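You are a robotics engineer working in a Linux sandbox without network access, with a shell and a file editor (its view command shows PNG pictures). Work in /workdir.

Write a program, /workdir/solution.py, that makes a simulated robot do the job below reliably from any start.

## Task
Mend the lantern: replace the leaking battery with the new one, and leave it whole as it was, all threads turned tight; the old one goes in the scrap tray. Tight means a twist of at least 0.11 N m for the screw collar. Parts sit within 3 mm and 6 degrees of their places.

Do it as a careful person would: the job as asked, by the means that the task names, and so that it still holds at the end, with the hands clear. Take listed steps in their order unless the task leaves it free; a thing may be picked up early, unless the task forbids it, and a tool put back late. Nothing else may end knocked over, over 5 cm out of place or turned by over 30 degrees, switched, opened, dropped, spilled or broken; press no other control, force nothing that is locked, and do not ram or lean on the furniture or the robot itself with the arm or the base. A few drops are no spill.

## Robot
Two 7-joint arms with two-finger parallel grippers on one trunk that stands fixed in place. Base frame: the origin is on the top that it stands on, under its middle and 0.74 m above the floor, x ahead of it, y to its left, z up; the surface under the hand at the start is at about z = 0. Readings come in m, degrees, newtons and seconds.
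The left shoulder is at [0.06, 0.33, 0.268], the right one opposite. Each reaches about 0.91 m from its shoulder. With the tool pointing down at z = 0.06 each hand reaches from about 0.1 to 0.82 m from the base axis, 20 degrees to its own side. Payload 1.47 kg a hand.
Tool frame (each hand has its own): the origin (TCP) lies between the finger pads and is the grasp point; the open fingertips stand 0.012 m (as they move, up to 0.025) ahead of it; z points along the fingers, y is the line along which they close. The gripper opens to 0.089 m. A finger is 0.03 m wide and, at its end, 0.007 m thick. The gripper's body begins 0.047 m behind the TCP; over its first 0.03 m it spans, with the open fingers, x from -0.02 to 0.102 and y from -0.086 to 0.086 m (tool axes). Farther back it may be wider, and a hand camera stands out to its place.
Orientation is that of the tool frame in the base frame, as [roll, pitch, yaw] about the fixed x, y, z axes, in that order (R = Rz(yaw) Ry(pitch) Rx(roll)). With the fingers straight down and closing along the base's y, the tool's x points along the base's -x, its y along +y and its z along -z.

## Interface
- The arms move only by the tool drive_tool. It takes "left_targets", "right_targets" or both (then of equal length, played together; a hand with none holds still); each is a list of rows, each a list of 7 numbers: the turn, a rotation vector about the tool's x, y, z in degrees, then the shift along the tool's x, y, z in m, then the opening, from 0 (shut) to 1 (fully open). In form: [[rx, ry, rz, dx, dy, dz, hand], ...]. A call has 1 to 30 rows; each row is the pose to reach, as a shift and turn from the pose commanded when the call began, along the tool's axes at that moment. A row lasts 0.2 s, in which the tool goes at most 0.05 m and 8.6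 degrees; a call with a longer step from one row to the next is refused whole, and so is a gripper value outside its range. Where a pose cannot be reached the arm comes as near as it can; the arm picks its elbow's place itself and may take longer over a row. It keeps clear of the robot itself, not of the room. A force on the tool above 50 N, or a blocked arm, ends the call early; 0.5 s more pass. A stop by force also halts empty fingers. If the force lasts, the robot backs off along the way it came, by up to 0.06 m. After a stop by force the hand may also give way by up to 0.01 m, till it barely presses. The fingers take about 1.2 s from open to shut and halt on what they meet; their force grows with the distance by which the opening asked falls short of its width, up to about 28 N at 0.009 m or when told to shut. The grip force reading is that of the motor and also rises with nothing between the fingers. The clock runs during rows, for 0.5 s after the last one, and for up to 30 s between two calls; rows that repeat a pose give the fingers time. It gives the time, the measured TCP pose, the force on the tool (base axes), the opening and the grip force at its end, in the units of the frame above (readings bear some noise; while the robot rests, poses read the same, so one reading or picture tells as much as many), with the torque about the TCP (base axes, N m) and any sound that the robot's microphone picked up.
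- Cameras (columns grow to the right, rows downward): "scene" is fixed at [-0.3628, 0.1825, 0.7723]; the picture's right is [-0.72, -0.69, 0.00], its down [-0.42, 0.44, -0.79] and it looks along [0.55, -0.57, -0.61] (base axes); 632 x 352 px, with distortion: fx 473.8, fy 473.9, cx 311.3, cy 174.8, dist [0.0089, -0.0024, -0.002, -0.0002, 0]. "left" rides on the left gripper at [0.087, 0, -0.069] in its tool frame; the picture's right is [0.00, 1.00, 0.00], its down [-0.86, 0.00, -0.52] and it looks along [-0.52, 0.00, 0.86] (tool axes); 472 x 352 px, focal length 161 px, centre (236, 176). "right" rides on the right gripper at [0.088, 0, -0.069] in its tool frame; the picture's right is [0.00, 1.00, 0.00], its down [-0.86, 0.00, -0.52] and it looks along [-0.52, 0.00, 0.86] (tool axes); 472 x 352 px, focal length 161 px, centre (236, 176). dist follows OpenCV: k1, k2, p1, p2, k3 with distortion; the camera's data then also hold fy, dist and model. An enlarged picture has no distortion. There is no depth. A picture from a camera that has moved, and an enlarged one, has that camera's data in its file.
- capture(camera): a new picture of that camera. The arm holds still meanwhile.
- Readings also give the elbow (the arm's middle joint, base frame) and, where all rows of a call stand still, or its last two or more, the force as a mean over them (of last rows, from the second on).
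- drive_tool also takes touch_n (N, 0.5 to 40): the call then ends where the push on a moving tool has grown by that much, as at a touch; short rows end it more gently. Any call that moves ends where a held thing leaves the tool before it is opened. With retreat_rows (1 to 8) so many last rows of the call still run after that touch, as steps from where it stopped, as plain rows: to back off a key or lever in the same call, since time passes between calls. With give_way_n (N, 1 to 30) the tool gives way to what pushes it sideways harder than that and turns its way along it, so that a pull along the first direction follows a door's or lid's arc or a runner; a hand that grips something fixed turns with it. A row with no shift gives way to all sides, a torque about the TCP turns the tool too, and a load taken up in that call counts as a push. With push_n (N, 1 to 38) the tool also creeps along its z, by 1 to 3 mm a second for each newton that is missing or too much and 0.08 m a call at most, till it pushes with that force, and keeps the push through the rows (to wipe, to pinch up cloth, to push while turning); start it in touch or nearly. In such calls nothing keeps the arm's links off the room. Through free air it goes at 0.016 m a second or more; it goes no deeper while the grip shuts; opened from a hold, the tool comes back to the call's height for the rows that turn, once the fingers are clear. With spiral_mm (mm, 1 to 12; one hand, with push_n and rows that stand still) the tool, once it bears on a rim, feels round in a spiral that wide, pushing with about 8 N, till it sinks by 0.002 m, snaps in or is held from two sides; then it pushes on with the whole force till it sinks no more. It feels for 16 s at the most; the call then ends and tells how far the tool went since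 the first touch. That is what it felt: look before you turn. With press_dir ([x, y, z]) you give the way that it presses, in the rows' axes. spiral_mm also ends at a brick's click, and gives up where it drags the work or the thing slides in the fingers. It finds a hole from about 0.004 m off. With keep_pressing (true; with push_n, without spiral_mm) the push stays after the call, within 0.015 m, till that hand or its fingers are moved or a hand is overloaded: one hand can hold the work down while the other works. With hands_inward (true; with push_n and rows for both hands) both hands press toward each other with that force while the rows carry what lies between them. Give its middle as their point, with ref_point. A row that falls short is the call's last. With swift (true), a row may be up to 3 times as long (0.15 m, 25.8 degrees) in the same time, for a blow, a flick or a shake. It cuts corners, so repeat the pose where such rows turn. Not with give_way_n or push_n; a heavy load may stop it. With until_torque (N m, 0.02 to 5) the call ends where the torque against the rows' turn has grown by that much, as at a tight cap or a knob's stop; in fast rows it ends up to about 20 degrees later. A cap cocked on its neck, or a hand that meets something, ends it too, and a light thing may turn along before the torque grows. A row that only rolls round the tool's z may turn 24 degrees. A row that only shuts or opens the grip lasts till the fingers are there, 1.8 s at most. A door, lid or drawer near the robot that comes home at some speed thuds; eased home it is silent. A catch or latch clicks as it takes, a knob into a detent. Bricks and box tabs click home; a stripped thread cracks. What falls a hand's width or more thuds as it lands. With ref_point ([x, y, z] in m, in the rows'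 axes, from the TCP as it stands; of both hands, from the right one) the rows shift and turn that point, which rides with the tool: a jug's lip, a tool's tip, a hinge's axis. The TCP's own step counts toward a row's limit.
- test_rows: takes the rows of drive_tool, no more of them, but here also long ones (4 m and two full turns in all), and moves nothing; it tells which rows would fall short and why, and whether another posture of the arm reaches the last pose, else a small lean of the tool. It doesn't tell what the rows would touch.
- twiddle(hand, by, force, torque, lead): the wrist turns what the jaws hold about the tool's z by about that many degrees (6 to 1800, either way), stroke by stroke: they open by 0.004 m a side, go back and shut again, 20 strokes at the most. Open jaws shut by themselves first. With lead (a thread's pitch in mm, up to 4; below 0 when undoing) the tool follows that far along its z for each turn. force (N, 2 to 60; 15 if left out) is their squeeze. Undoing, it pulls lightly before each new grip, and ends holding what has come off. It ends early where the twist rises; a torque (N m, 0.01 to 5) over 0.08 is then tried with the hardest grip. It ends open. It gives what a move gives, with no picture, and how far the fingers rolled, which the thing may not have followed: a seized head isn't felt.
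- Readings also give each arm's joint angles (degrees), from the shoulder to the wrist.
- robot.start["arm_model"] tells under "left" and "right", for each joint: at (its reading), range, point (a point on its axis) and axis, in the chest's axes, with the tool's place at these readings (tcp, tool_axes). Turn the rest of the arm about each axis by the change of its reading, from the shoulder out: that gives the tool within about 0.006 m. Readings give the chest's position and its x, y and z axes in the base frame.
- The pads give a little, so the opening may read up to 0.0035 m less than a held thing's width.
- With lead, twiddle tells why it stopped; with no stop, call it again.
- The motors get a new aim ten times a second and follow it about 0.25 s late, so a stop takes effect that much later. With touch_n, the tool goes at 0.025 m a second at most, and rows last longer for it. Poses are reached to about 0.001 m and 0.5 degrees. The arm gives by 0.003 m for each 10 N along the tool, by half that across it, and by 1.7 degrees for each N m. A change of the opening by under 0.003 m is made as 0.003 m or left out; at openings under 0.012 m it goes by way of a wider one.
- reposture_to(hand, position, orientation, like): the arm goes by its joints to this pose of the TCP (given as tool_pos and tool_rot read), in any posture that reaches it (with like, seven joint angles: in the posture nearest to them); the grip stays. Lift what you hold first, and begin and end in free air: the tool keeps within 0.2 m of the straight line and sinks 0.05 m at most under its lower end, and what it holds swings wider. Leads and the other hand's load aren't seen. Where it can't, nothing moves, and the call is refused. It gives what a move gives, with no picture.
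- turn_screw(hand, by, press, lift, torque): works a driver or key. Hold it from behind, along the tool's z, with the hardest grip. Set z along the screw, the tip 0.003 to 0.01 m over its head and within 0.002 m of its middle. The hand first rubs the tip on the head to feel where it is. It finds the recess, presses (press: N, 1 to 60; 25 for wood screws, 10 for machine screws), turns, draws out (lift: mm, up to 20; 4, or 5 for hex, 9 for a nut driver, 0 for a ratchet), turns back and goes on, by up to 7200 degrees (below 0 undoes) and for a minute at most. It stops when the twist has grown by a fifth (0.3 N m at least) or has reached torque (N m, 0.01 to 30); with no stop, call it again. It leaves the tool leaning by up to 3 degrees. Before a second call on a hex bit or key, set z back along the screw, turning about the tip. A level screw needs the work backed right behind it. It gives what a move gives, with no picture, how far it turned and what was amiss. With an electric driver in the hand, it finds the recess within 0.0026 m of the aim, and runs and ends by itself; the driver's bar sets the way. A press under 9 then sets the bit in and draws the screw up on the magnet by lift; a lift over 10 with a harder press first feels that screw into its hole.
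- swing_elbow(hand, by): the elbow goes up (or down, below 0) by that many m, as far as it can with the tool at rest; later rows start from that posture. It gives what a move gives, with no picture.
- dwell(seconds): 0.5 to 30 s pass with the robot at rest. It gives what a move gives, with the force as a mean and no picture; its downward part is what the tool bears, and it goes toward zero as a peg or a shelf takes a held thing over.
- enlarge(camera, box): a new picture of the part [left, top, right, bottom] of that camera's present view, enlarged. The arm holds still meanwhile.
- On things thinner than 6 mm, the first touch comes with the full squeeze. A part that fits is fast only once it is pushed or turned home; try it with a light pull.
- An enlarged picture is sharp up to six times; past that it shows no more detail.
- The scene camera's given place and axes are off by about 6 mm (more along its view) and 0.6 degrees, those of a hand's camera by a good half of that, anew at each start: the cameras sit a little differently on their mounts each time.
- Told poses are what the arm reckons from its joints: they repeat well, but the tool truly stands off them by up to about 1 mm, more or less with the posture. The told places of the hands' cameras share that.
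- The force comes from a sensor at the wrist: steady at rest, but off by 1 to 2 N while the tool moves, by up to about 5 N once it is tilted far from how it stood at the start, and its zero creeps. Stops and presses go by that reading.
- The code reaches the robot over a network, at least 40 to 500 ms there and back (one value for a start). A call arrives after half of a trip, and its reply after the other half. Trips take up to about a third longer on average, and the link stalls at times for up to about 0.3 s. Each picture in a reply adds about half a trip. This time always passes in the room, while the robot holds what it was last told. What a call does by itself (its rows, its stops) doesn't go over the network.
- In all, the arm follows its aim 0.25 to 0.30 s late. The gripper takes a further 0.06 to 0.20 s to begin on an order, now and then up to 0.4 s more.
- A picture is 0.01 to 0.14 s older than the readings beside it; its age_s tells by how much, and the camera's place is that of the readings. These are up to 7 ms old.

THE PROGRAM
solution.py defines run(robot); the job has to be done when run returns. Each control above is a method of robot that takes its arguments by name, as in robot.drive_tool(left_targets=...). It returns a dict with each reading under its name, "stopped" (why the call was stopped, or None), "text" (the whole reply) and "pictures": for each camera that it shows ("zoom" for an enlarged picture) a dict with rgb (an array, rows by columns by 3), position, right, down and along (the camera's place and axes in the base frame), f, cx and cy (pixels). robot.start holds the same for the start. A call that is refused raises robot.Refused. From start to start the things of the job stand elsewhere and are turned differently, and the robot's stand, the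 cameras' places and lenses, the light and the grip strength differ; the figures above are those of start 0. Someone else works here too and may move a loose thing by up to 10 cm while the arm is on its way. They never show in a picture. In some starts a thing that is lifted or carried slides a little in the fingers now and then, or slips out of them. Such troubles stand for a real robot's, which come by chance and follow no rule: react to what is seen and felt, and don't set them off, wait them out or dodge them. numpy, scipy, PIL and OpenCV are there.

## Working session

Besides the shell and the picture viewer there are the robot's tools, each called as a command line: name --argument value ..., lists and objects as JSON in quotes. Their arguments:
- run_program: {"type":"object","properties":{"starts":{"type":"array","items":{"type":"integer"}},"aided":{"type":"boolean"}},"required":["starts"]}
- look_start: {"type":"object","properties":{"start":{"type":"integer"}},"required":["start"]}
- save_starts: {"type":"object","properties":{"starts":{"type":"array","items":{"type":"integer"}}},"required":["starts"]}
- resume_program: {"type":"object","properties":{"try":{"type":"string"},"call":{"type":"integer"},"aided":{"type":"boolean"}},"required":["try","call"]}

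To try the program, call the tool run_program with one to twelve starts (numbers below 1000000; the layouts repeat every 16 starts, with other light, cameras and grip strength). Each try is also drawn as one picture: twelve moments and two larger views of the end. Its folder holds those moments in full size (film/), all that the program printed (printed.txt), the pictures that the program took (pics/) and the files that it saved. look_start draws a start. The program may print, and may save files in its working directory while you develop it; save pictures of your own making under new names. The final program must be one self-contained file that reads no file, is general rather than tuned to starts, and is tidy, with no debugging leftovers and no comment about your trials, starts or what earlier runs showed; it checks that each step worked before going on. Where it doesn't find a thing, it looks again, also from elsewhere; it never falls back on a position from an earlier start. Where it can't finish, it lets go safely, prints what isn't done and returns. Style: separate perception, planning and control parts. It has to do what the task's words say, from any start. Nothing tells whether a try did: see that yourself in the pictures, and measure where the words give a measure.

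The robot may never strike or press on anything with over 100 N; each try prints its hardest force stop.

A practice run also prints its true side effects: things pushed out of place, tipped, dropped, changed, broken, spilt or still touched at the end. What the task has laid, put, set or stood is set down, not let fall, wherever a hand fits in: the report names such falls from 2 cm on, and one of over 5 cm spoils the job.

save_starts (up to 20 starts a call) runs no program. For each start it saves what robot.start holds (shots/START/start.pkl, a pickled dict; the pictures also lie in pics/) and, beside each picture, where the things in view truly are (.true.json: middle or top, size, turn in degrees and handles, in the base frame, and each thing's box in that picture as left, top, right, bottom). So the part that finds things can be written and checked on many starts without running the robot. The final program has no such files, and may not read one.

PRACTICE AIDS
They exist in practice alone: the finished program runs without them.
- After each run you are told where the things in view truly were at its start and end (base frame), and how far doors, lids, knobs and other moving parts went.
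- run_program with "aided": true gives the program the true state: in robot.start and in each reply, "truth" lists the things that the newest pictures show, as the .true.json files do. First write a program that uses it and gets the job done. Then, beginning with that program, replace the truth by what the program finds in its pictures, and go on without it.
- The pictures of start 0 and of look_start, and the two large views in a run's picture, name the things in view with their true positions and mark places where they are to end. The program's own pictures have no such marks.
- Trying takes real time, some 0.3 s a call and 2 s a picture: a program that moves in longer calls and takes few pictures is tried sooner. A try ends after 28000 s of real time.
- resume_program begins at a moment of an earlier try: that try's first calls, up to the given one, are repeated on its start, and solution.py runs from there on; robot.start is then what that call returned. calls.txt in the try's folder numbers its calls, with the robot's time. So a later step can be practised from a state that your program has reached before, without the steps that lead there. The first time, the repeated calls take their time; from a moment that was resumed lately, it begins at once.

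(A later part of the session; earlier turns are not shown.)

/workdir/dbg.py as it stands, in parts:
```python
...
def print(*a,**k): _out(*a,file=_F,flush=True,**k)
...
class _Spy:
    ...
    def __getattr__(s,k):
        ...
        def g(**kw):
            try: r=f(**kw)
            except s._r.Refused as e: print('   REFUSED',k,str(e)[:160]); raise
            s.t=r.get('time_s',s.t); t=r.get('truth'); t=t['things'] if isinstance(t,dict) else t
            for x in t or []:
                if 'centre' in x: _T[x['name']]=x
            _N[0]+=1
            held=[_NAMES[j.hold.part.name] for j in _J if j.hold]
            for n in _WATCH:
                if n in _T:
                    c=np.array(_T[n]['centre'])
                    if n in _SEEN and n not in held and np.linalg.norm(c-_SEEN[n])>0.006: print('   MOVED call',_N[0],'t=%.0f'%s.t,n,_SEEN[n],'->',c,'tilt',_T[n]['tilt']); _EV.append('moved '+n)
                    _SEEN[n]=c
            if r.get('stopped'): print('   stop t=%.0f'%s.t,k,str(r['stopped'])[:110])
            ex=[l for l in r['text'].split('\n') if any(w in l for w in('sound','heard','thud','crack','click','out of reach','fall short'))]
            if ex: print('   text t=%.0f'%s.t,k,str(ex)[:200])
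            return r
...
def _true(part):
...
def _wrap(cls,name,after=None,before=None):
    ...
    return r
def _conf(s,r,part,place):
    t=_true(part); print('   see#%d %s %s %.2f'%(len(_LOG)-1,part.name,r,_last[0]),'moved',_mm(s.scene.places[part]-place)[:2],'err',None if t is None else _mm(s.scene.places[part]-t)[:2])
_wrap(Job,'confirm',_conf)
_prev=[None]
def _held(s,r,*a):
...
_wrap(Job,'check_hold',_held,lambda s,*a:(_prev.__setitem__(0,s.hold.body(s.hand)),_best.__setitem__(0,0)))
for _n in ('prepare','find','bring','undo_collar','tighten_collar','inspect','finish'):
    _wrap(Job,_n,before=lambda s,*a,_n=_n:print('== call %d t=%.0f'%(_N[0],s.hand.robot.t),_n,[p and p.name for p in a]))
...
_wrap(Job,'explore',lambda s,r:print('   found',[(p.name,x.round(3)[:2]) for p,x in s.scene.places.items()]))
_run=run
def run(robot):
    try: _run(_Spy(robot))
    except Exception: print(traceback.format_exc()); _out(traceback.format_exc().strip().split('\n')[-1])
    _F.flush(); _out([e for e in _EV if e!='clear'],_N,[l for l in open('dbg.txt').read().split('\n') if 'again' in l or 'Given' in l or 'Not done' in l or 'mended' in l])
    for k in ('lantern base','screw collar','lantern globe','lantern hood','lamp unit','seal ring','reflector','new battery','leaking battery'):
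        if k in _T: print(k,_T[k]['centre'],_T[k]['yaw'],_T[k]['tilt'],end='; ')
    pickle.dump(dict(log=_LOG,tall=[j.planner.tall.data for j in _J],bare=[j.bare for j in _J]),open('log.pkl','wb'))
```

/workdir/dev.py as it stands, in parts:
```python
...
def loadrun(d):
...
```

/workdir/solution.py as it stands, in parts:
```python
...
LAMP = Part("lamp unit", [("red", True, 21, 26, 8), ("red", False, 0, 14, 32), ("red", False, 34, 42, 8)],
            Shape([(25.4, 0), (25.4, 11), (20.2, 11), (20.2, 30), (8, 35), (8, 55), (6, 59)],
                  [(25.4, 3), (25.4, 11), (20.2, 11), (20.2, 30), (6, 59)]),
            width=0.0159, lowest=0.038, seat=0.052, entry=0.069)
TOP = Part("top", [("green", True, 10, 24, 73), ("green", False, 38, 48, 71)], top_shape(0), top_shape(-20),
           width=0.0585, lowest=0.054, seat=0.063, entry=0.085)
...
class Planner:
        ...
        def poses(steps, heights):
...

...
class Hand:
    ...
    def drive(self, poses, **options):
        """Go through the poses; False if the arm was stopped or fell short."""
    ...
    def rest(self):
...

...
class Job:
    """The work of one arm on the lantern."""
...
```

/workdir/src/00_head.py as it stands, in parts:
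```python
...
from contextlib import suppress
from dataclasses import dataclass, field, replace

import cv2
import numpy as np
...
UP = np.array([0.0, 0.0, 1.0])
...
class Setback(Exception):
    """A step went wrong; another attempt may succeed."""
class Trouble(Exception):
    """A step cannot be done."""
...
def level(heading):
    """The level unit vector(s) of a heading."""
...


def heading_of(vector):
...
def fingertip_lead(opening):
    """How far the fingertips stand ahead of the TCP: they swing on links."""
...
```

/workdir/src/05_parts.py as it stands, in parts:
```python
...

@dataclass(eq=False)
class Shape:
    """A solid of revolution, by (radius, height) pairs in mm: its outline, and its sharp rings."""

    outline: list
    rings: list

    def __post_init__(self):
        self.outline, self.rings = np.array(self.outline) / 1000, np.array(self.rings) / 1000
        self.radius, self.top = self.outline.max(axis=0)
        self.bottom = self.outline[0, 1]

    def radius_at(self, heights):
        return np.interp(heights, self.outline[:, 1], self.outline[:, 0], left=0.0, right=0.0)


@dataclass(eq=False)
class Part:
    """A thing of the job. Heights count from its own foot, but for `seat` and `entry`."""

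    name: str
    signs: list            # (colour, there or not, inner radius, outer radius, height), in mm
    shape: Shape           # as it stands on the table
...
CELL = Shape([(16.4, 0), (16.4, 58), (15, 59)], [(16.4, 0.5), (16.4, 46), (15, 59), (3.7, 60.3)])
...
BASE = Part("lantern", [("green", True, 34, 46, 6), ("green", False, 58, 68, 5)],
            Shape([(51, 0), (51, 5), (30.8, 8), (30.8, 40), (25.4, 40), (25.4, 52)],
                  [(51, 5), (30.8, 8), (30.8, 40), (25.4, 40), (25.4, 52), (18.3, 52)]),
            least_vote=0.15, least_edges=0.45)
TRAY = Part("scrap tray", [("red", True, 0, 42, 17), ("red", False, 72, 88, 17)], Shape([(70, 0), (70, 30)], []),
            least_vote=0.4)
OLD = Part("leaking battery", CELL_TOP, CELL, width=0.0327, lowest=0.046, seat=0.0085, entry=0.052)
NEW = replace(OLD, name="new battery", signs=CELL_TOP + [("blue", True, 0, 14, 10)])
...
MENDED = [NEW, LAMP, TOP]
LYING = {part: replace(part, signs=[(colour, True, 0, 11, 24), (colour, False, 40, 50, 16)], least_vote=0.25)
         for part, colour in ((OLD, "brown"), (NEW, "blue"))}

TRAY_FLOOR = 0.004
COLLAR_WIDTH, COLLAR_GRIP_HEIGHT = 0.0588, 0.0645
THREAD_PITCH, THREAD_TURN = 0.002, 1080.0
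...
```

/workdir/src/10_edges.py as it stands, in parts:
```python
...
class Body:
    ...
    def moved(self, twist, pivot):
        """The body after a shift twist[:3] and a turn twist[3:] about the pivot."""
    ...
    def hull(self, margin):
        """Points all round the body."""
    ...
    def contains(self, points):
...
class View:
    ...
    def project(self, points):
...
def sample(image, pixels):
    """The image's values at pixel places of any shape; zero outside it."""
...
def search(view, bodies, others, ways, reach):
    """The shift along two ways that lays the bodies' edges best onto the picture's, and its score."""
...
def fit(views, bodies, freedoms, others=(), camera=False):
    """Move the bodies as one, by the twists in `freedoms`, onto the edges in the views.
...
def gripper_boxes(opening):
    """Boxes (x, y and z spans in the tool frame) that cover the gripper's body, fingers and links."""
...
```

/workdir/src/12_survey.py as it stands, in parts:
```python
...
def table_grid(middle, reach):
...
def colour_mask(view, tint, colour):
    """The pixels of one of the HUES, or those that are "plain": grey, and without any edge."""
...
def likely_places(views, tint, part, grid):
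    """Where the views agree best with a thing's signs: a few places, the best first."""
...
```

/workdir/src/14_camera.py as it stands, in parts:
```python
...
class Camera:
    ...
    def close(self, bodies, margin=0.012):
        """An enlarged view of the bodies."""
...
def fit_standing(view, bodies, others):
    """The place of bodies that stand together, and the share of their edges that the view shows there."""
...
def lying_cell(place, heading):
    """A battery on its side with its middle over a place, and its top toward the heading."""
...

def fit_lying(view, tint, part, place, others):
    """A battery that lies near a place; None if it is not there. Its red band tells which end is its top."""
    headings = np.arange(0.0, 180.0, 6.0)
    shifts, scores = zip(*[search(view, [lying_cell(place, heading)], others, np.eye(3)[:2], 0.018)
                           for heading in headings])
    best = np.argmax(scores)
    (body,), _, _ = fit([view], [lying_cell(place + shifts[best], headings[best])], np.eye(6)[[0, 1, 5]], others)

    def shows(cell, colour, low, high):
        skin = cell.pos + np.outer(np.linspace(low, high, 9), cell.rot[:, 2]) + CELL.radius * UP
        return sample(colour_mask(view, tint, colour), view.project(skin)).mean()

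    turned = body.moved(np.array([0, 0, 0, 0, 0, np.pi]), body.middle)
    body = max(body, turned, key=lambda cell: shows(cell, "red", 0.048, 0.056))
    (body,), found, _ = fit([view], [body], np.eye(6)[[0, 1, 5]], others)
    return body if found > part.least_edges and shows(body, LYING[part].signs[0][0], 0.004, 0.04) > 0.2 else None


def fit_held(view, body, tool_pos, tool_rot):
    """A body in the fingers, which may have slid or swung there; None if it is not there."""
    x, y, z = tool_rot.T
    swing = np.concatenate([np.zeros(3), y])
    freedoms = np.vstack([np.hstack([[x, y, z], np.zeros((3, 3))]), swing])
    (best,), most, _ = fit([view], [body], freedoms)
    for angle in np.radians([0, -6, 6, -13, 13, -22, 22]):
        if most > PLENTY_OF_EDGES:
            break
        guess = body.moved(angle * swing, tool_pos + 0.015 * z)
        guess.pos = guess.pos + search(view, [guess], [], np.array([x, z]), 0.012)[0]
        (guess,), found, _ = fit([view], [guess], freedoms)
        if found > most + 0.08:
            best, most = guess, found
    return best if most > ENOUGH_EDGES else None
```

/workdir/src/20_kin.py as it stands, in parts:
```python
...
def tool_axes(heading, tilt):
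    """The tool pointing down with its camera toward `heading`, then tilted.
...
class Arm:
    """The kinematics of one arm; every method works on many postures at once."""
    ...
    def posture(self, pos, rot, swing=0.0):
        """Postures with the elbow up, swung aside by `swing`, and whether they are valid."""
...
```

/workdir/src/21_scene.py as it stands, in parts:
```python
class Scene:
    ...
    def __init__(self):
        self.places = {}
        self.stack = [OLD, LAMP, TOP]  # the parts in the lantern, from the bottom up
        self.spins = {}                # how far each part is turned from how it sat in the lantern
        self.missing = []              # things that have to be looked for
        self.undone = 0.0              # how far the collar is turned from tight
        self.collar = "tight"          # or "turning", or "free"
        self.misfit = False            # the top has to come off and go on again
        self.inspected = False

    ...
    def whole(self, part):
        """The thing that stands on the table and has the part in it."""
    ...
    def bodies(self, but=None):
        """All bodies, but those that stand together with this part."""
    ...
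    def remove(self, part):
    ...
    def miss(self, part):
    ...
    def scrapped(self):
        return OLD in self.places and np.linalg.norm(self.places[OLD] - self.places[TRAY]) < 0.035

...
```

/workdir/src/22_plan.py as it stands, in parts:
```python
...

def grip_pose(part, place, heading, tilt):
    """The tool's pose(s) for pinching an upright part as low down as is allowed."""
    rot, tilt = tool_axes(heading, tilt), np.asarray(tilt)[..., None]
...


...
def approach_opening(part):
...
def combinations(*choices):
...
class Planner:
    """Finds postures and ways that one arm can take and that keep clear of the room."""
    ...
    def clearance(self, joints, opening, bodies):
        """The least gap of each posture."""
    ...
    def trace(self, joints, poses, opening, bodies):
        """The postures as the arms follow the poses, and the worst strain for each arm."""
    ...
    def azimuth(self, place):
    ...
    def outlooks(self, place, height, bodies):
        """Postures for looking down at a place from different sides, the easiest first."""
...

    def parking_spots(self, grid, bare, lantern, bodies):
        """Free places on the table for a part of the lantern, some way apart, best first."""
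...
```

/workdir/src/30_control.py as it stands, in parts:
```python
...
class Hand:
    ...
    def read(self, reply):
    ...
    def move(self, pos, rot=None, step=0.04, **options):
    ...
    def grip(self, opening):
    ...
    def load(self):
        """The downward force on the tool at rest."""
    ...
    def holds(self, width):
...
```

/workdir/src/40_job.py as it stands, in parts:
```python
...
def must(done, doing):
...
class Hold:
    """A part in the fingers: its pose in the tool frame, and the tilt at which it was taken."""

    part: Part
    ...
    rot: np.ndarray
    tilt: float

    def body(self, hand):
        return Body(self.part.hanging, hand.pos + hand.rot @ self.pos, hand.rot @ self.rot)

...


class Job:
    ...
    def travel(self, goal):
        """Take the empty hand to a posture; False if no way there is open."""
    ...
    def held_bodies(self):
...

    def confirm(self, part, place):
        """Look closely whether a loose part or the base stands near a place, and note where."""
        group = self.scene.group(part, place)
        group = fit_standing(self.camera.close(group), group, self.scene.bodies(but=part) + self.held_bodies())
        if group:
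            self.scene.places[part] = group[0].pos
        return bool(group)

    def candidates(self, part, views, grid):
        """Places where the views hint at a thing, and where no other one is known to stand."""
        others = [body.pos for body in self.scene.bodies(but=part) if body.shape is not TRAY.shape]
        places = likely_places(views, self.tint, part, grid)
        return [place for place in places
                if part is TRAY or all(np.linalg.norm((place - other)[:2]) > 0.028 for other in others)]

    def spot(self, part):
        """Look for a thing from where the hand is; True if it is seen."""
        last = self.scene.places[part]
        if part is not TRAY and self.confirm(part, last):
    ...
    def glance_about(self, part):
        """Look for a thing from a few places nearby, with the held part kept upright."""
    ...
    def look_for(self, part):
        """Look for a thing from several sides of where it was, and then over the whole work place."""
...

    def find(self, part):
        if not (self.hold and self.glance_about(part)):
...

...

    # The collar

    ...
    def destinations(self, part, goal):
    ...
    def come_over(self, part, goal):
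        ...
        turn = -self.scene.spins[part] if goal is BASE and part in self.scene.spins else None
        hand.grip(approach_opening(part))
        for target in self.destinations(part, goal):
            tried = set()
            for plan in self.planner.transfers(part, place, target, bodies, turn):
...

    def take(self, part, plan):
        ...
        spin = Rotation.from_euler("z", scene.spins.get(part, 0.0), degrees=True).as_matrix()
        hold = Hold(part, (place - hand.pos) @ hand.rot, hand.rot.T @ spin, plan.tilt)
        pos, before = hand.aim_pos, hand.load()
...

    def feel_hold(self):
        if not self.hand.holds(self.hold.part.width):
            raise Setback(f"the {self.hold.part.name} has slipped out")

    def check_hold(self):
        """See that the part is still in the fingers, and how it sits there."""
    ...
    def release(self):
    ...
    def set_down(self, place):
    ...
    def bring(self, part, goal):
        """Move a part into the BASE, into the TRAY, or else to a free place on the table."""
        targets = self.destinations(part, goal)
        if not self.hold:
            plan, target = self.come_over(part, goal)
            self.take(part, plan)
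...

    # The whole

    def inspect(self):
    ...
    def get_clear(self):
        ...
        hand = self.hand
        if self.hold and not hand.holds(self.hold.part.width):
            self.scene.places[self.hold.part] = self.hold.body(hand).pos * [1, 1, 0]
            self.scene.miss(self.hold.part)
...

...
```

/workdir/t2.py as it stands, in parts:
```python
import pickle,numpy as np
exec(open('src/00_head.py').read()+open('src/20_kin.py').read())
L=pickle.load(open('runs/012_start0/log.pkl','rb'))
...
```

View /tmp/m.png

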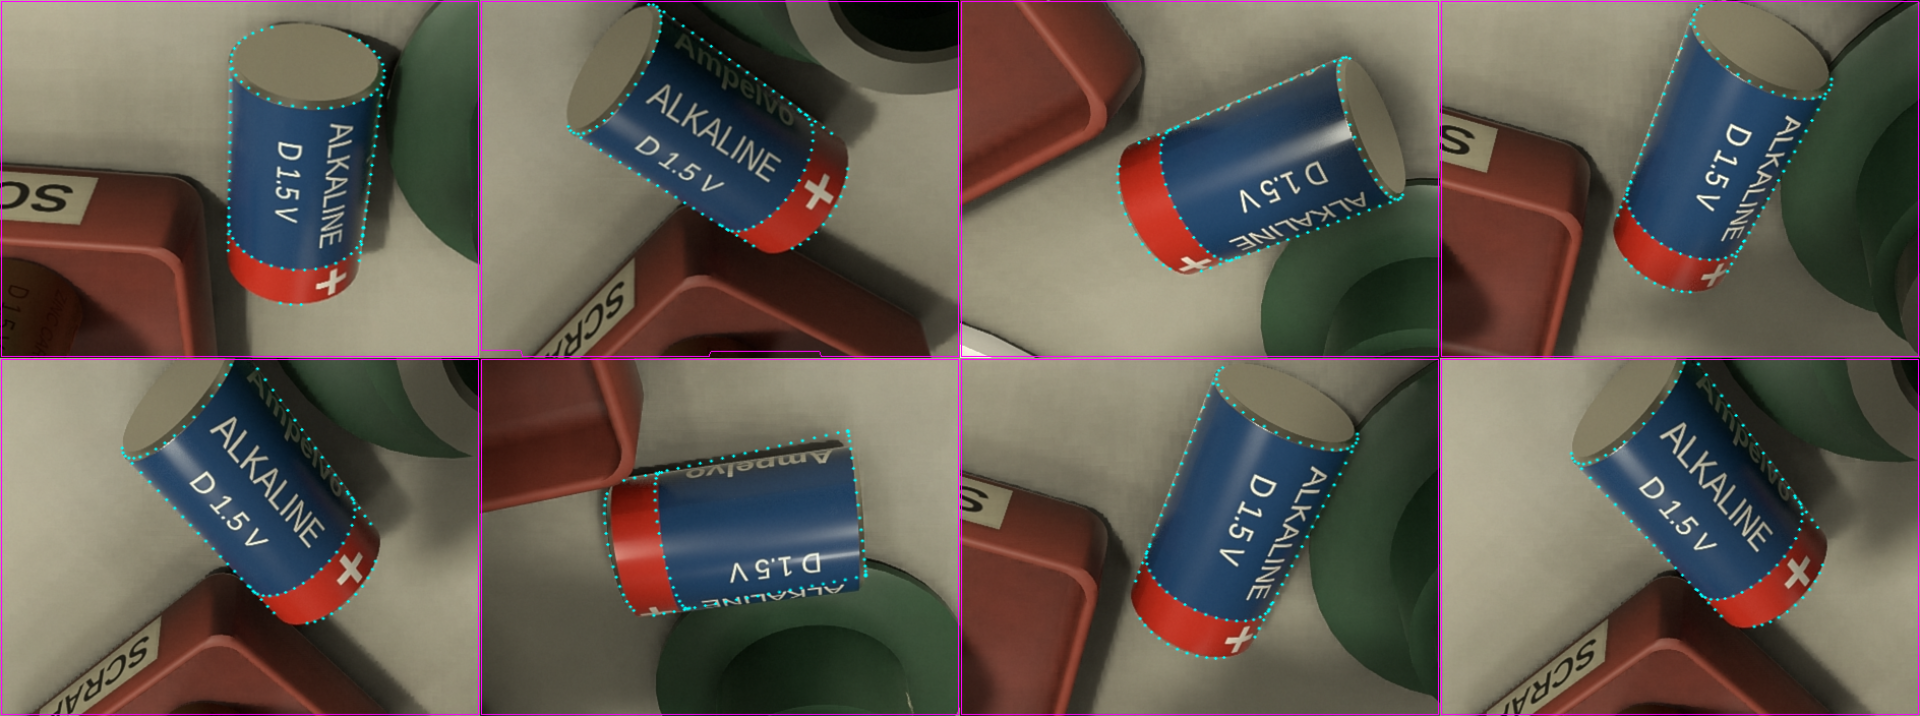

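```bash
cd /workdir && cat > ed.py <<'E'
def sub(f,a,b,n=1):
    s=open('/workdir/src/'+f).read(); assert s.count(a)>=1,(f,a)
    if n==1: assert s.count(a)==1,(f,a,s.count(a))
    open('/workdir/src/'+f,'w').write(s.replace(a,b))
def between(f,a,b,new):
    s=open('/workdir/src/'+f).read(); assert s.count(a)==1,(f,a,s.count(a)); i=s.index(a); j=s.index(b,i) if b else len(s)
    open('/workdir/src/'+f,'w').write(s[:i]+new+s[j:])
E
python - <<'E'
from ed import *
between('14_camera.py','def fit_lying(','def fit_held(','''def fit_lying(view, tint, part, place, others):
    """A battery that lies near a place; None if it is not there. Its red band tells which end is its top."""
    def colouring(cell, colour, low, high):
        skin = cell.pos + np.outer(np.linspace(low, high, 9), cell.rot[:, 2]) + CELL.radius * UP
        return sample(colour_mask(view, tint, colour), view.project(skin)).mean()

    headings, fits = np.arange(0.0, 180.0, 6.0), []
    shifts, scores = zip(*[search(view, [lying_cell(place, heading)], others, np.eye(3)[:2], 0.018)
                           for heading in headings])
    for best in np.argsort(scores)[-4:]:
        cells = [lying_cell(place + shifts[best], headings[best] + turn) for turn in (0, 180)]
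        cell = max(cells, key=lambda cell: colouring(cell, "red", 0.048, 0.056))
        fits.append(fit([view], [cell], np.eye(6)[[0, 1, 5]], others))
    (cell,), found, _ = max(fits, key=lambda result: result[1])
    return cell if found > part.least_edges and colouring(cell, CELL_COLOURS[part], 0.004, 0.04) > 0.2 else None


''')
between('05_parts.py','LYING = {','\nTRAY_FLOOR','''CELL_COLOURS = {OLD: "brown", NEW: "blue"}
LYING = {part: replace(part, signs=[(colour, True, 0, 11, 24), (colour, False, 40, 50, 16)], least_vote=0.25)
         for part, colour in CELL_COLOURS.items()}
''')
# scene
sub('21_scene.py','''        self.missing = [] ''','''        self.lying = {}                # the bodies of batteries that lie on their side
        self.missing = [] ''')
sub('21_scene.py','self.places[TRAY]) < 0.035','self.places[TRAY]) < 0.048')
# planner
sub('22_plan.py','''@dataclass
class Sweep:''','''@dataclass
class Pinch:
    """A grip on a lying battery: the tool's turn from the battery's heading, and the place along the battery."""

    turn: float
    along: float
    tilt: float = 0.0
    width: float = NEW.width

    def pose(self, cell):
        rot = tool_axes(heading_of(cell.rot[:, 2]) + self.turn, self.tilt)
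        tip = cell.pos + self.along * cell.rot[:, 2] - 0.008 * UP
        return tip - fingertip_lead(self.width) * rot[:, 2], rot


RAISING_PINCH = Pinch(0, 0.044, tilt=-17.0)
PLAIN_PINCHES = ([Pinch(turn, along) for along in (0.03, 0.013, 0.046) for turn in (0, 180)]
                 + [Pinch(turn, 0.03, width=0.0603) for turn in (90, -90)])


@dataclass
class Sweep:''')
sub('22_plan.py','''def grip_pose(''','''def gripper_points(opening):
    """Points that fill the gripper and its camera, in the tool frame."""
    boxes = gripper_boxes(opening) + [((0.04, 0.11), (-0.025, 0.025), (-0.055, -0.1))]
    return np.vstack([np.stack(combinations(*[np.linspace(*span, 6) for span in box]), axis=1) for box in boxes])


def grip_pose(''')
sub('22_plan.py','''    def parking_spots(''','''    def pinches(self, cell, choices, bodies):
        """Those grips on a lying battery for which there is room, each with a posture above it; best first."""
        found = []
        for rank, pinch in enumerate(choices):
            (pos, rot), opening = pinch.pose(cell), pinch.width + 0.014
            points = gripper_points(opening) @ rot.T + pos
            # The tray is taken as round, so it may well leave room where it seems to be in the way.
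            crowding = sum(body.contains(points).mean() * (100 if body.shape is TRAY.shape else 1e9) for body in bodies)
            joints, valid = self.arm.posture(pos[None], rot[None])
            track, strain = self.trace(joints, [(pos + rise * UP, rot) for rise in (0, 0.06, 0.12)], opening, [])
            if valid[0] and crowding + strain[0] < 100:
                found.append((crowding + strain[0] / 3 + rank / 2, pinch, track[-1, 0]))
        return [(pinch, joints) for _, pinch, joints in sorted(found, key=lambda item: item[0])]

    def perches(self, spots, tilt, bearing, bodies):
        """Spots and postures above them, at a tilt and near a bearing, that can go straight down; best first."""
        rank, turn, swing = combinations(range(len(spots)), np.arange(-180, 180, 20), [-40, 0, 40])
        spots = np.array(spots)[rank.astype(int)]
        pos, rot = spots + 0.07 * UP, tool_axes(self.azimuth(spots) + bearing + turn, tilt)
        joints, valid = self.arm.posture(pos, rot, swing)
        track, strain = self.trace(joints, [(pos + rise * UP, rot) for rise in (0, 0.04, 0.08)], NEW.width, bodies)
        cost = np.where(valid, strain + rank / 5 + np.abs(turn) / 90 + np.abs(swing) / 80, np.inf)
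        return [(spots[k], track[-1, k]) for k in np.argsort(cost)[:8] if np.isfinite(cost[k])]

    def parking_spots(''')
# job
sub('40_job.py','''    """A part in the fingers: its pose in the tool frame, and the tilt at which it was taken."""
''','''    """A part in the fingers: its pose in the tool frame, the tilt at which it was taken, and its width there."""
''')
sub('40_job.py','''    tilt: float

    def body''','''    tilt: float
    width: float

    def body''')
between('40_job.py','    def confirm(','    def candidates(','''    def confirm(self, part, place):
        """Look closely whether a loose part or the base is near a place, and note where and how."""
        scene = self.scene
        group, others = scene.group(part, place), scene.bodies(but=part) + self.held_bodies()
        seen, found = fit_standing(self.camera.close(group), group, others)
        if found > part.least_edges:
            scene.places[part] = seen
            scene.lying.pop(part, None)
            return True
        if part in LYING:
            others = [body for body in others if body.shape is not TRAY.shape]
            cell = fit_lying(self.camera.close(group, 0.035), self.tint, part, place, others)
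            if cell:
                scene.places[part], scene.lying[part] = cell.middle - CELL.radius * UP, cell
                return True
        return False

''')
sub('40_job.py','''        places = likely_places(views, self.tint, part, grid)
''','''        places = likely_places(views, self.tint, part, grid)
        if part in LYING:
            places += likely_places(views, self.tint, LYING[part], grid)
''')
between('40_job.py','    def find(self, part):','    # The collar','''    def fell_back(self, part):
        """Look whether a part that was lost above the lantern sits in it again, and note it if so."""
        scene, base = self.scene, self.scene.places[BASE]
        if part in (BASE, TRAY) or np.linalg.norm(scene.places.get(part, UP) - base) > 0.02:
            return False
        scene.stack.append(part)
        *others, body = scene.group(BASE)
        for joints in self.planner.outlooks(base, body.pos[2] + body.shape.top + 0.02, scene.bodies()):
            if self.travel(joints):
                seen, found = fit_standing(self.camera.close([body]), [body], others)
                if found > part.least_edges and np.linalg.norm(seen - body.pos) < 0.004:
                    del scene.places[part]
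                    return True
        scene.stack.pop()
        return False

    def find(self, part):
        if not (self.glance_about(part) if self.hold else self.fell_back(part)):
            if self.hold:
                self.bring(self.hold.part, None)
            self.look_for(part)
        self.scene.missing.remove(part)

    def still_there(self, part, tolerance=0.012):
        """Look at a part that the hand has come to; it is a setback if it is gone or has moved."""
        scene = self.scene
        before, lay = scene.place(part), part in scene.lying
        if not self.spot(scene.whole(part)):
            scene.miss(part)
            raise Setback(f"the {part.name} is not where it was")
        if np.linalg.norm(scene.place(part) - before) > tolerance or lay != (part in scene.lying):
            raise Setback(f"the {part.name} has moved")
        return scene.place(part)

''')
sub('40_job.py','hand.rot.T @ spin, plan.tilt)','hand.rot.T @ spin, plan.tilt, part.width)')
sub('40_job.py','''        if not self.hand.holds(self.hold.part.width):''','''        if not self.hand.holds(self.hold.width):''')
sub('40_job.py','''        hand.grip(approach_opening(part))
        self.hold = None
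''','''        hand.grip(approach_opening(self.hold))
        self.hold = None
''')
sub('40_job.py','''        """Move a part into the BASE, into the TRAY, or else to a free place on the table."""
''','''        """Move a part into the BASE, into the TRAY, or else to a free place on the table."""
        if part in self.scene.lying:
            return self.recover(part, goal if goal is TRAY else None)
''')
sub('40_job.py','''    # The whole
''','''    # Batteries that have fallen over

    def take_lying(self, part):
        hand, scene = self.hand, self.scene
        choices = [RAISING_PINCH] * (part is NEW) + PLAIN_PINCHES
        for pinch, joints in self.planner.pinches(scene.lying[part], choices, scene.bodies(but=part)):
            hand.grip(pinch.width + 0.014)
            if self.travel(joints):
                self.still_there(part)
                cell = scene.lying[part]
                pos, rot = pinch.pose(cell)
                if hand.move(pos + 0.1 * UP, rot) and hand.move(pos, rot, touch_n=4):
                    break
                hand.move(pos + 0.12 * UP, rot)
        else:
            raise Setback(f"there is no room to take the {part.name}")
        hand.grip(0.0)
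        self.hold = Hold(part, (cell.pos - hand.pos) @ hand.rot, hand.rot.T @ cell.rot, pinch.tilt, pinch.width)
        scene.remove(part)
        self.feel_hold()
        must(hand.move(pos + 0.12 * UP, step=0.02), f"lifting the {part.name}")

    def lay_down(self, place):
        hand = self.hand
        pos = hand.aim_pos + place + CELL.radius * UP - self.hold.body(hand).middle
        if hand.move(pos + 0.06 * UP, touch_n=5):
            hand.move(pos - 0.004 * UP, touch_n=3)
        self.scene.places[self.hold.part] = place
        self.release()

    def recover(self, part, goal):
        """Lay a lying battery in the tray, or stand it on a free place; failing that, lay it where it has room."""
        if not self.hold:
            self.take_lying(part)
        hand, hold = self.hand, self.hold
        raising = hold.tilt == RAISING_PINCH.tilt
        bearing = hand.heading - heading_of(hold.body(hand).rot[:, 2])
        perches = self.planner.perches(self.destinations(part, goal), hold.tilt + 90 * raising,
                                       0.0 if raising else bearing, self.scene.bodies())
        place = next((spot for spot, joints in perches if self.travel(joints)), None)
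        self.check_hold()
        if place is None:
            raise Trouble(f"there is no place for the {part.name}")
        if goal:
            place = self.still_there(goal, 0.02) + TRAY_FLOOR * UP
        if raising:
            self.set_down(place)
        else:
            self.lay_down(place)
        self.scene.miss(part)

    # The whole
''')
sub('40_job.py','''not hand.holds(self.hold.part.width):
            self.scene.places[self.hold.part] = self.hold.body(hand).pos * [1, 1, 0]''','''not hand.holds(self.hold.width):
            self.scene.places[self.hold.part] = self.hold.body(hand).middle * [1, 1, 0]''')
E
cat > /tmp/a.py <<'E'
exec(open('/workdir/dev.py').read())
D=pickle.load(open('runs/019_start56/log.pkl','rb'))
L=loadrun('019_start56')
start=pickle.load(open('shots/'+sorted(os.listdir('shots'))[0]+'/start.pkl','rb'))
P=Planner(Arm(start,'left'),Arm(start,'right')); P.tall=cKDTree(D['tall'][0]); S=L[60]['scene']; bare=D['bare'][0]
grid=table_grid(P.arm.foot+[0.1,0,0],0.42)
cell=lying_cell(np.array([0.2262,0.3745,0]),175.7)
t=time.time()
for p,j in P.pinches(cell,[RAISING_PINCH]+PLAIN_PINCHES,S.bodies(but=NEW)): print(p,j.round())
print(time.time()-t)
S.remove(NEW)
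spots=P.parking_spots(grid,bare,S.places[BASE],S.bodies())
for tilt,b in ((73,0),(0,90),(0,180),(0,0)):
    t=time.time(); r=P.perches(spots,tilt,b,S.bodies()); print(tilt,b,len(r),[(s.round(3),j.round()) for s,j in r[:2]],time.time()-t)
rng=np.random.default_rng(0); res=[]
for k in range(150):
    pl=S.places[BASE]+rng.uniform(0.06,0.2)*level(rng.uniform(0,360)); c=lying_cell(pl,rng.uniform(0,360))
    pts=c.hull(0)
    if any(b.contains(pts).any() for b in S.bodies()) or np.linalg.norm(pl-P.arm.foot)<0.1: continue
    r=P.pinches(c,[RAISING_PINCH]+PLAIN_PINCHES,S.bodies())
    res.append(0 if not r else 2 if r[0][0] is RAISING_PINCH else 1)
    if not r: print('none',pl.round(3),np.linalg.norm(pl-P.arm.foot).round(3))
print(np.bincount(res))
E
python /tmp/a.py
```

```text
0.19130706787109375
73 0 8 [(array([0.34 , 0.482, 0.   ]), array([ -67.,    8.,   -1.,  143.,   56.,   88., -155.])), (array([0.34 , 0.482, 0.   ]), array([ -62.,   18.,   -0.,  129.,   44.,   97., -156.]))] 0.40811586380004883
0 90 8 [(array([0.34 , 0.482, 0.   ]), array([-28., -24.,   0., 154.,  -0.,  50.,  90.])), (array([0.324, 0.514, 0.   ]), array([-35., -23.,   0., 153.,  -0.,  50.,  90.]))] 0.36573314666748047
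0 180 8 [(array([0.34 , 0.482, 0.   ]), array([ -28.,  -24.,    0.,  154.,   -0.,   50., -160.])), (array([0.34 , 0.482, 0.   ]), array([-28., -24.,   0., 154.,  -0.,  50., 160.]))] 0.3715660572052002
0 0 8 [(array([0.34 , 0.482, 0.   ]), array([-29., -24.,   0., 154.,  -0.,  50.,  -0.])), (array([0.324, 0.514, 0.   ]), array([-35., -23.,   0., 153.,  -0.,  50.,  -0.]))] 0.3785107135772705
none [0.136 0.257 0.   ] 0.105
none [0.184 0.25  0.   ] 0.147
none [0.148 0.223 0.   ] 0.139
none [0.223 0.242 0.   ] 0.185
none [0.273 0.246 0.   ] 0.229
none [0.149 0.253 0.   ] 0.118
none [0.334 0.242 0.   ] 0.288
none [0.194 0.351 0.   ] 0.136
none [0.333 0.243 0.   ] 0.286
none [0.069 0.199 0.   ] 0.131
none [0.195 0.228 0.   ] 0.169
none [0.122 0.22  0.   ] 0.126
none [0.165 0.305 0.   ] 0.108
none [0.17  0.359 0.   ] 0.114
none [0.133 0.243 0.   ] 0.113
none [0.074 0.212 0.   ] 0.119
none [0.268 0.359 0.   ] 0.21
none [0.138 0.177 0.   ] 0.171
none [0.237 0.375 0.   ] 0.182
none [0.166 0.261 0.   ] 0.127
none [0.084 0.216 0.   ] 0.117
none [0.163 0.261 0.   ] 0.124
none [0.11  0.169 0.   ] 0.169
none [0.161 0.266 0.   ] 0.12
none [0.1   0.224 0.   ] 0.113
[25 32 18]
```

```bash
cd /workdir && cat > /tmp/b.py <<'E'
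exec(open('/tmp/a.py').read().split('t=time.time()')[0])
bodies=S.bodies(but=NEW)
for pinch in [RAISING_PINCH]+[replace(p,tilt=t) for p in PLAIN_PINCHES for t in (0,-17,17,-32,32)]:
    (pos, rot), opening = pinch.pose(cell), pinch.width + 0.014
    points = gripper_points(opening) @ rot.T + pos
    joints, valid = P.arm.posture(pos[None], rot[None])
    print(pinch.turn,pinch.along,pinch.tilt,[int(b.contains(points).sum()) for b in bodies],valid,joints.round(),P.clearance(joints,opening,[]).round(3))
print(list(S.places))
E
python /tmp/b.py
```

```text
0 0.044 -17.0 [0, 57, 0, 0, 0] [False] [[-32. -89.   0. 205.   8.  52. 140.]] [-0.07]
0 0.03 0 [7, 12, 0, 0, 0] [False] [[-15. -43.   0. 189.  -0.  35. 161.]] [-0.041]
0 0.03 -17 [12, 19, 0, 0, 0] [False] [[-27. -87.   0. 205.   8.  49. 145.]] [-0.07]
0 0.03 17 [28, 5, 0, 0, 0] [ True] [[-10. -19.   0. 173.  -6.  43. 171.]] [0.027]
0 0.03 -32 [9, 26, 0, 0, 7] [False] [[ 25. -62.   0. 201. 126. -15.  71.]] [-0.065]
0 0.03 32 [29, 3, 0, 0, 0] [False] [[ -7.  -2.   0. 159.  -7.  55. 174.]] [0.008]
180 0.03 0 [7, 12, 0, 0, 0] [False] [[-15. -43.   0. 189.  -0.  35. -19.]] [-0.041]
180 0.03 -17 [29, 5, 0, 1, 0] [ True] [[-10. -19.   0. 173.  -6.  43.  -9.]] [0.029]
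180 0.03 17 [13, 19, 0, 0, 0] [False] [[-27. -87.   0. 205.   8.  49. -35.]] [-0.07]
180 0.03 -32 [30, 3, 0, 15, 0] [ True] [[ -7.  -2.   0. 159.  -7.  55.  -6.]] [-0.013]
180 0.03 32 [9, 26, 0, 0, 1] [False] [[  23.  -61.    0.  201.  124.  -14. -109.]] [-0.065]
0 0.013 0 [11, 0, 0, 0, 0] [False] [[-13. -35.   0. 185.  -0.  30. 162.]] [-0.025]
0 0.013 -17 [25, 0, 0, 0, 0] [False] [[-22. -85.   0. 204.   8.  46. 149.]] [-0.07]
0 0.013 17 [22, 0, 0, 0, 0] [False] [[ -9. -15.   0. 170.  -6.  42. 171.]] [0.041]
0 0.013 -32 [19, 4, 0, 0, 1] [False] [[ 19. -54.   0. 198. 121.  -9.  71.]] [-0.065]
0 0.013 32 [15, 0, 0, 0, 0] [False] [[ -7.   0.   0. 156.  -7.  56. 175.]] [0.008]
180 0.013 0 [11, 0, 0, 0, 0] [False] [[-13. -35.   0. 185.  -0.  30. -18.]] [-0.025]
180 0.013 -17 [22, 0, 0, 0, 0] [ True] [[ -9. -15.   0. 170.  -6.  42.  -9.]] [0.041]
180 0.013 17 [24, 0, 0, 0, 0] [False] [[-22. -85.   0. 204.   8.  46. -31.]] [-0.07]
180 0.013 -32 [16, 0, 0, 8, 0] [ True] [[ -7.   0.   0. 156.  -7.  56.  -5.]] [-0.013]
180 0.013 32 [19, 3, 0, 0, 0] [False] [[  19.  -54.    0.  198.  121.   -9. -109.]] [-0.065]
0 0.046 0 [3, 57, 0, 0, 0] [False] [[-17. -54.   0. 192.  -0.  42. 159.]] [-0.056]
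0 0.046 -17 [0, 60, 0, 0, 0] [False] [[-33. -89.   0. 205.   8.  52. 139.]] [-0.07]
0 0.046 17 [21, 36, 0, 0, 0] [ True] [[-11. -23.   0. 176.  -7.  44. 170.]] [0.013]
0 0.046 -32 [0, 66, 0, 0, 16] [False] [[ -1. -46.   0. 201. 111.   3.  66.]] [-0.065]
0 0.046 32 [31, 31, 0, 0, 0] [False] [[ -8.  -5.   0. 162.  -8.  54. 174.]] [0.008]
180 0.046 0 [3, 57, 0, 0, 0] [False] [[-17. -54.   0. 192.  -0.  42. -21.]] [-0.056]
180 0.046 -17 [24, 36, 0, 0, 0] [ True] [[-11. -23.   0. 176.  -7.  44. -10.]] [0.019]
180 0.046 17 [0, 60, 0, 0, 0] [False] [[-33. -89.   0. 205.   8.  52. -41.]] [-0.07]
180 0.046 -32 [34, 31, 0, 17, 0] [ True] [[ -8.  -5.   0. 162.  -8.  54.  -6.]] [-0.013]
180 0.046 32 [0, 66, 0, 0, 10] [False] [[ -20.  -31.    0.  194.  118.   10. -139.]] [-0.065]
90 0.03 0 [0, 27, 0, 0, 0] [False] [[ -15.  -41.    0.  189.   -0.   33. -109.]] [-0.041]
90 0.03 -17 [0, 14, 0, 0, 0] [False] [[  1. -42.   0. 190. -31.  35. -68.]] [-0.045]
90 0.03 17 [0, 35, 0, 0, 0] [False] [[ -29.  -26.    0.  180.   23.   38. -143.]] [0.003]
90 0.03 -32 [16, 7, 0, 0, 0] [False] [[ 19. -26.   0. 183. -49.  43. -33.]] [-0.016]
90 0.03 32 [0, 52, 0, 0, 1] [ True] [[ -41.  -10.    0.  169.   30.   49. -161.]] [0.004]
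-90 0.03 0 [0, 27, 0, 0, 0] [False] [[-15. -41.   0. 189.  -0.  33.  71.]] [-0.041]
-90 0.03 -17 [0, 35, 0, 0, 0] [False] [[-29. -26.   0. 180.  23.  38.  37.]] [0.003]
-90 0.03 17 [0, 14, 0, 0, 0] [False] [[  1. -42.   0. 190. -31.  35. 112.]] [-0.045]
-90 0.03 -32 [0, 57, 0, 0, 3] [ True] [[-41. -10.   0. 169.  30.  49.  19.]] [-0.016]
-90 0.03 32 [2, 7, 0, 0, 0] [False] [[ 19. -26.   0. 183. -49.  43. 147.]] [-0.013]
[Part(name='lantern', signs=[('green', True, 34, 46, 6), ('green', False, 58, 68, 5)], shape=Shape(outline=array([[0.051 , 0.    ],
       [0.051 , 0.005 ],
       [0.0308, 0.008 ],
       [0.0308, 0.04  ],
       [0.0254, 0.04  ],
       [0.0254, 0.052 ]]), rings=array([[0.051 , 0.005 ],
       [0.0308, 0.008 ],
       [0.0308, 0.04  ],
       [0.0254, 0.04  ],
       [0.0254, 0.052 ],
       [0.0183, 0.052 ]])), hanging=Shape(outline=array([[0.051 , 0.    ],
       [0.051 , 0.005 ],
       [0.0308, 0.008 ],
       [0.0308, 0.04  ],
       [0.0254, 0.04  ],
       [0.0254, 0.052 ]]), rings=array([[0.051 , 0.005 ],
       [0.0308, 0.008 ],
       [0.0308, 0.04  ],
       [0.0254, 0.04  ],
       [0.0254, 0.052 ],
       [0.0183, 0.052 ]])), least_vote=0.15, least_edges=0.45, width=0.0, lowest=0.0, seat=0.0, entry=0.0), Part(name='scrap tray', signs=[('red', True, 0, 42, 17), ('red', False, 72, 88, 17)], shape=Shape(outline=array([[0.07, 0.  ],
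       [0.07, 0.03]]), rings=array([], dtype=float64)), hanging=Shape(outline=array([[0.07, 0.  ],
       [0.07, 0.03]]), rings=array([], dtype=float64)), least_vote=0.4, least_edges=0.62, width=0.0, lowest=0.0, seat=0.0, entry=0.0), Part(name='top', signs=[('green', True, 10, 24, 73), ('green', False, 38, 48, 71)], shape=Shape(outline=array([[0.0294, 0.    ],
       [0.0294, 0.028 ],
       [0.0237, 0.028 ],
       [0.0237, 0.062 ],
       [0.0293, 0.062 ],
       [0.0293, 0.071 ],
       [0.008 , 0.081 ],
       [0.008 , 0.085 ],
       [0.006 , 0.087 ]]), rings=array([[0.0294, 0.    ],
       [0.0294, 0.028 ],
       [0.0237, 0.028 ],
       [0.0293, 0.062 ],
       [0.0293, 0.071 ],
       [0.008 , 0.081 ],
       [0.008 , 0.085 ],
       [0.006 , 0.087 ]])), hanging=Shape(outline=array([[ 0.0294, -0.02  ],
       [ 0.0294,  0.008 ],
       [ 0.0237,  0.008 ],
       [ 0.0237,  0.062 ],
       [ 0.0293,  0.062 ],
       [ 0.0293,  0.071 ],
       [ 0.008 ,  0.081 ],
       [ 0.008 ,  0.085 ],
       [ 0.006 ,  0.087 ]]), rings=array([[ 0.0294, -0.02  ],
       [ 0.0294,  0.008 ],
       [ 0.0237,  0.008 ],
       [ 0.0293,  0.062 ],
       [ 0.0293,  0.071 ],
       [ 0.008 ,  0.081 ],
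       [ 0.008 ,  0.085 ],
       [ 0.006 ,  0.087 ]])), least_vote=0.05, least_edges=0.62, width=0.0585, lowest=0.054, seat=0.063, entry=0.085), Part(name='lamp unit', signs=[('red', True, 21, 26, 8), ('red', False, 0, 14, 32), ('red', False, 34, 42, 8)], shape=Shape(outline=array([[0.0254, 0.    ],
       [0.0254, 0.011 ],
       [0.0202, 0.011 ],
       [0.0202, 0.03  ],
       [0.008 , 0.035 ],
       [0.008 , 0.055 ],
       [0.006 , 0.059 ]]), rings=array([[0.0254, 0.003 ],
       [0.0254, 0.011 ],
       [0.0202, 0.011 ],
       [0.0202, 0.03  ],
       [0.006 , 0.059 ]])), hanging=Shape(outline=array([[0.0254, 0.    ],
       [0.0254, 0.011 ],
       [0.0202, 0.011 ],
       [0.0202, 0.03  ],
       [0.008 , 0.035 ],
       [0.008 , 0.055 ],
       [0.006 , 0.059 ]]), rings=array([[0.0254, 0.003 ],
       [0.0254, 0.011 ],
       [0.0202, 0.011 ],
       [0.0202, 0.03  ],
       [0.006 , 0.059 ]])), least_vote=0.05, least_edges=0.62, width=0.0159, lowest=0.038, seat=0.052, entry=0.069), Part(name='leaking battery', signs=[('red', True, 4, 12, 59), ('red', False, 22, 30, 59)], shape=Shape(outline=array([[0.0164, 0.    ],
       [0.0164, 0.058 ],
       [0.015 , 0.059 ]]), rings=array([[0.0164, 0.0005],
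       [0.0164, 0.046 ],
       [0.015 , 0.059 ],
       [0.0037, 0.0603]])), hanging=Shape(outline=array([[0.0164, 0.    ],
       [0.0164, 0.058 ],
       [0.015 , 0.059 ]]), rings=array([[0.0164, 0.0005],
       [0.0164, 0.046 ],
       [0.015 , 0.059 ],
       [0.0037, 0.0603]])), least_vote=0.05, least_edges=0.62, width=0.0327, lowest=0.046, seat=0.0085, entry=0.052), Part(name='new battery', signs=[('red', True, 4, 12, 59), ('red', False, 22, 30, 59), ('blue', True, 0, 14, 10)], shape=Shape(outline=array([[0.0164, 0.    ],
       [0.0164, 0.058 ],
       [0.015 , 0.059 ]]), rings=array([[0.0164, 0.0005],
       [0.0164, 0.046 ],
       [0.015 , 0.059 ],
       [0.0037, 0.0603]])), hanging=Shape(outline=array([[0.0164, 0.    ],
       [0.0164, 0.058 ],
       [0.015 , 0.059 ]]), rings=array([[0.0164, 0.0005],
       [0.0164, 0.046 ],
       [0.015 , 0.059 ],
       [0.0037, 0.0603]])), least_vote=0.05, least_edges=0.62, width=0.0327, lowest=0.046, seat=0.0085, entry=0.052)]
```

```bash
cd /workdir && python - <<'E'
from ed import *
between('22_plan.py','@dataclass\nclass Pinch:','@dataclass\nclass Sweep:','''@dataclass
class Pinch:
    """A grip on a lying battery: across it, or (at a turn of 90 either way) by its two ends."""

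    turn: float   # of the tool's heading from the battery's
    along: float  # from the battery's foot
    tilt: float
    roll: float   # of the tool about the battery
    depth: float  # of the fingertips beyond the battery's axis

    @property
    def width(self):
        return CELL.rings[-1, 1] if abs(self.turn) == 90 else NEW.width

    @property
    def raising(self):
        """Whether the hand can stand the battery on its foot from this grip."""
        return self.turn == 0 and self.tilt < -15 and self.along > 0.04

    def pose(self, cell):
        axis = cell.rot[:, 2]
        roll = Rotation.from_rotvec(self.roll * axis, degrees=True).as_matrix()
        rot = roll @ tool_axes(heading_of(axis) + self.turn, self.tilt)
        return cell.pos + self.along * axis - self.depth * roll @ UP - fingertip_lead(self.width) * rot[:, 2], rot


PINCHES = [Pinch(*values) for values in (
    *product((0, 180), (0.014, 0.03, 0.044), (-25, -17, 0, 17, 30), (-14, 0, 14), (0.004, 0.008)),
    *product((-90, 90), (0.03,), (0,), (-36, -24, -12, 0, 12, 24, 36), (0.007,)))]


''')
between('22_plan.py','    def pinches(','    def perches(','''    def pinches(self, cell, raising, bodies):
        """Unlike grips on a lying battery, each with a posture above it; those with the most room come first."""
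        pos, rot = map(np.array, zip(*[pinch.pose(cell) for pinch in PINCHES]))
        joints, valid = self.arm.posture(pos, rot)
        track, strain = self.trace(joints, [(pos + rise * UP, rot) for rise in (0, 0.06, 0.12)], NEW.width, [])
        best = {}
        for k in np.flatnonzero(valid & np.isfinite(strain)):
            pinch = PINCHES[k]
            points = gripper_points(pinch.width + 0.012) @ rot[k].T + pos[k]
            # A touch does no harm to the base or the tray, and the tray is not as round as its shape.
            cost = sum({BASE.shape: 0.2, TRAY.shape: 0.03}.get(body.shape, 99) * body.contains(points).sum()
                       for body in bodies)
            cost += strain[k] / 3 + (abs(pinch.tilt) + abs(pinch.roll)) / 40 + 20 * abs(pinch.along - 0.03)
            cost -= 150 * pinch.depth + 4 * (raising and pinch.raising)
            kind = pinch.turn, pinch.along
            if points[:, 2].min() > cell.pos[2] - CELL.radius and cost < best.get(kind, (20,))[0]:
                best[kind] = cost, pinch, track[-1, k]
        return [(pinch, joints) for _, pinch, joints in sorted(best.values(), key=lambda item: item[0])]

''')
sub('00_head.py','from dataclasses import dataclass, field, replace\n','from dataclasses import dataclass, field, replace\nfrom itertools import product\n')
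sub('40_job.py','''        choices = [RAISING_PINCH] * (part is NEW) + PLAIN_PINCHES
        for pinch, joints in self.planner.pinches(scene.lying[part], choices, scene.bodies(but=part)):
            hand.grip(pinch.width + 0.014)''','''        for pinch, joints in self.planner.pinches(scene.lying[part], part is NEW, scene.bodies(but=part)):
            hand.grip(pinch.width + 0.012)''')
sub('40_job.py','''hand.rot.T @ cell.rot, pinch.tilt, pinch.width)
''','''hand.rot.T @ cell.rot, pinch.tilt, pinch.width,
                         raising=pinch.raising and part is NEW)
''')
sub('40_job.py','''    width: float

    def body''','''    width: float
    raising: bool = False  # it lay, and can be stood up from this grip

    def body''')
between('40_job.py','        raising = hold.tilt == ','        place = next((spot','''        bearing = hand.heading - heading_of(hold.body(hand).rot[:, 2])
        perches = self.planner.perches(self.destinations(part, goal), hold.tilt + 90 * hold.raising,
                                       0.0 if hold.raising else bearing, self.scene.bodies())
''')
sub('40_job.py','        if raising:\n','        if hold.raising:\n')
E
cat > /tmp/b.py <<'E'
exec(open('/tmp/a.py').read().split('t=time.time()')[0])
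t=time.time()
for p,j in P.pinches(cell,True,S.bodies(but=NEW)): print(p,j.round())
print(time.time()-t); S.remove(NEW)
rng=np.random.default_rng(0); res=[]
for k in range(150):
    pl=S.places[BASE]+rng.uniform(0.06,0.2)*level(rng.uniform(0,360)); c=lying_cell(pl,rng.uniform(0,360))
    pts=c.hull(0)
    if any(b.contains(pts).any() for b in S.bodies()) or np.linalg.norm(pl-P.arm.foot)<0.1: continue
    r=P.pinches(c,True,S.bodies())
    res.append(0 if not r else 2 if r[0][0].raising else 1)
    if not r: print('none',pl.round(3),np.linalg.norm(pl-P.arm.foot).round(3))
print(np.bincount(res))
E
python /tmp/b.py
```

```text
Pinch(turn=180, along=0.014, tilt=-17, roll=0, depth=0.004) [ -9. -38.   0. 160.  -4.  74. -11.]
Pinch(turn=90, along=0.03, tilt=0, roll=24, depth=0.007) [ -39.  -46.   -0.  167.   17.   77. -141.]
Pinch(turn=0, along=0.03, tilt=17, roll=0, depth=0.004) [ -9. -43.   0. 163.  -4.  76. 168.]
Pinch(turn=180, along=0.044, tilt=-17, roll=0, depth=0.004) [-10. -47.  -0. 165.  -4.  78. -13.]
Pinch(turn=0, along=0.044, tilt=17, roll=0, depth=0.004) [-10. -47.  -0. 165.  -4.  78. 167.]
0.23946809768676758
none [0.136 0.257 0.   ] 0.105
none [0.069 0.199 0.   ] 0.131
none [0.165 0.305 0.   ] 0.108
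none [0.17  0.359 0.   ] 0.114
none [0.133 0.243 0.   ] 0.113
none [0.074 0.212 0.   ] 0.119
none [0.166 0.261 0.   ] 0.127
none [0.163 0.261 0.   ] 0.124
none [0.1   0.224 0.   ] 0.113
[ 9 47 19]
```

```bash
cd /workdir && python - <<'E'
s=open('dbg.py').read()
s=s.replace("np.linalg.norm(c-_SEEN[n])>0.006","np.linalg.norm((c-_SEEN[n])*[1,1,0.5])>0.006")
s=s.replace("'prepare','find','bring',","'prepare','find','bring','take_lying','lay_down',")
s=s.replace("""def _conf(s,r,part,place):
    t=_true(part); print(""","""def _conf(s,r,part,place):
    t=_true(part)
    if part in s.scene.lying: print('   lying',heading_of(s.scene.lying[part].rot[:,2]).round(),end='')
    print(""")
s=s.replace("_run=run","""_wrap(Job,'fell_back',lambda s,r,p:print('   fell back',r,'%.2f'%_last[0]))
_wrap(Planner,'pinches',lambda s,r,*a:print('   pinches',[tuple(vars(p).values()) for p,j in r[:4]]))
_run=run""")
s=s.replace("_out([e for e in _EV if e!='clear'],_N,[l for l in open('dbg.txt').read().split('\\n') if 'again' in l or 'Given' in l or 'Not done' in l or 'mended' in l])",
 "_out(_N,[l.replace('; trying again','')[:90] for l in open('dbg.txt').read().split('\\n') if 'again' in l or 'Given' in l or 'Not done' in l or 'mended' in l or 'INJECT' in l])")
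open('dbg.py','w').write(s)
E
cat > inj1.py <<'E'

_RNG=[None]; _DROP={}
_carry=Job.carry
def _carry_drop(self,target,straighten):
    if _RNG[0] is None:
        _RNG[0]=np.random.default_rng(int(self.hand.robot.start['pictures']['scene']['rgb'].sum()))
        r=_RNG[0]; _DROP.update({(OLD,False):r.uniform(0.1,0.9),(NEW,False):r.uniform(0.2,0.95),([LAMP,TOP][r.integers(2)],True):r.uniform(0.2,0.7)})
    share=_DROP.pop((self.hold.part,straighten),None)
    if share is None: return _carry(self,target,straighten)
    hand=self.hand; drive=hand.drive
    def d(poses,**k):
        del hand.drive
        n=max(1,int(share*len(poses))); w=self.hold.width+0.012
        print('INJECT drop',self.hold.part.name,'%.2f'%share,'height %.3f'%(poses[n][0][2]-hand.pos[2]+self.hold.body(hand).pos[2]))
        drive(poses[:n]+[(*p[:2],w) for p in poses[n:n+3]]); hand.rest(); hand.grip(0.0); return False
    hand.drive=d
    try: return _carry(self,target,straighten)
    finally: hand.__dict__.pop('drive',None)
Job.carry=_carry_drop
E
cat src/*.py dbg.py inj1.py > solution.py && python -c "
import solution" ; rm -f dbg.txt; python -m pyflakes solution.py 2>/dev/null | head
```

```text
(no output)
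```

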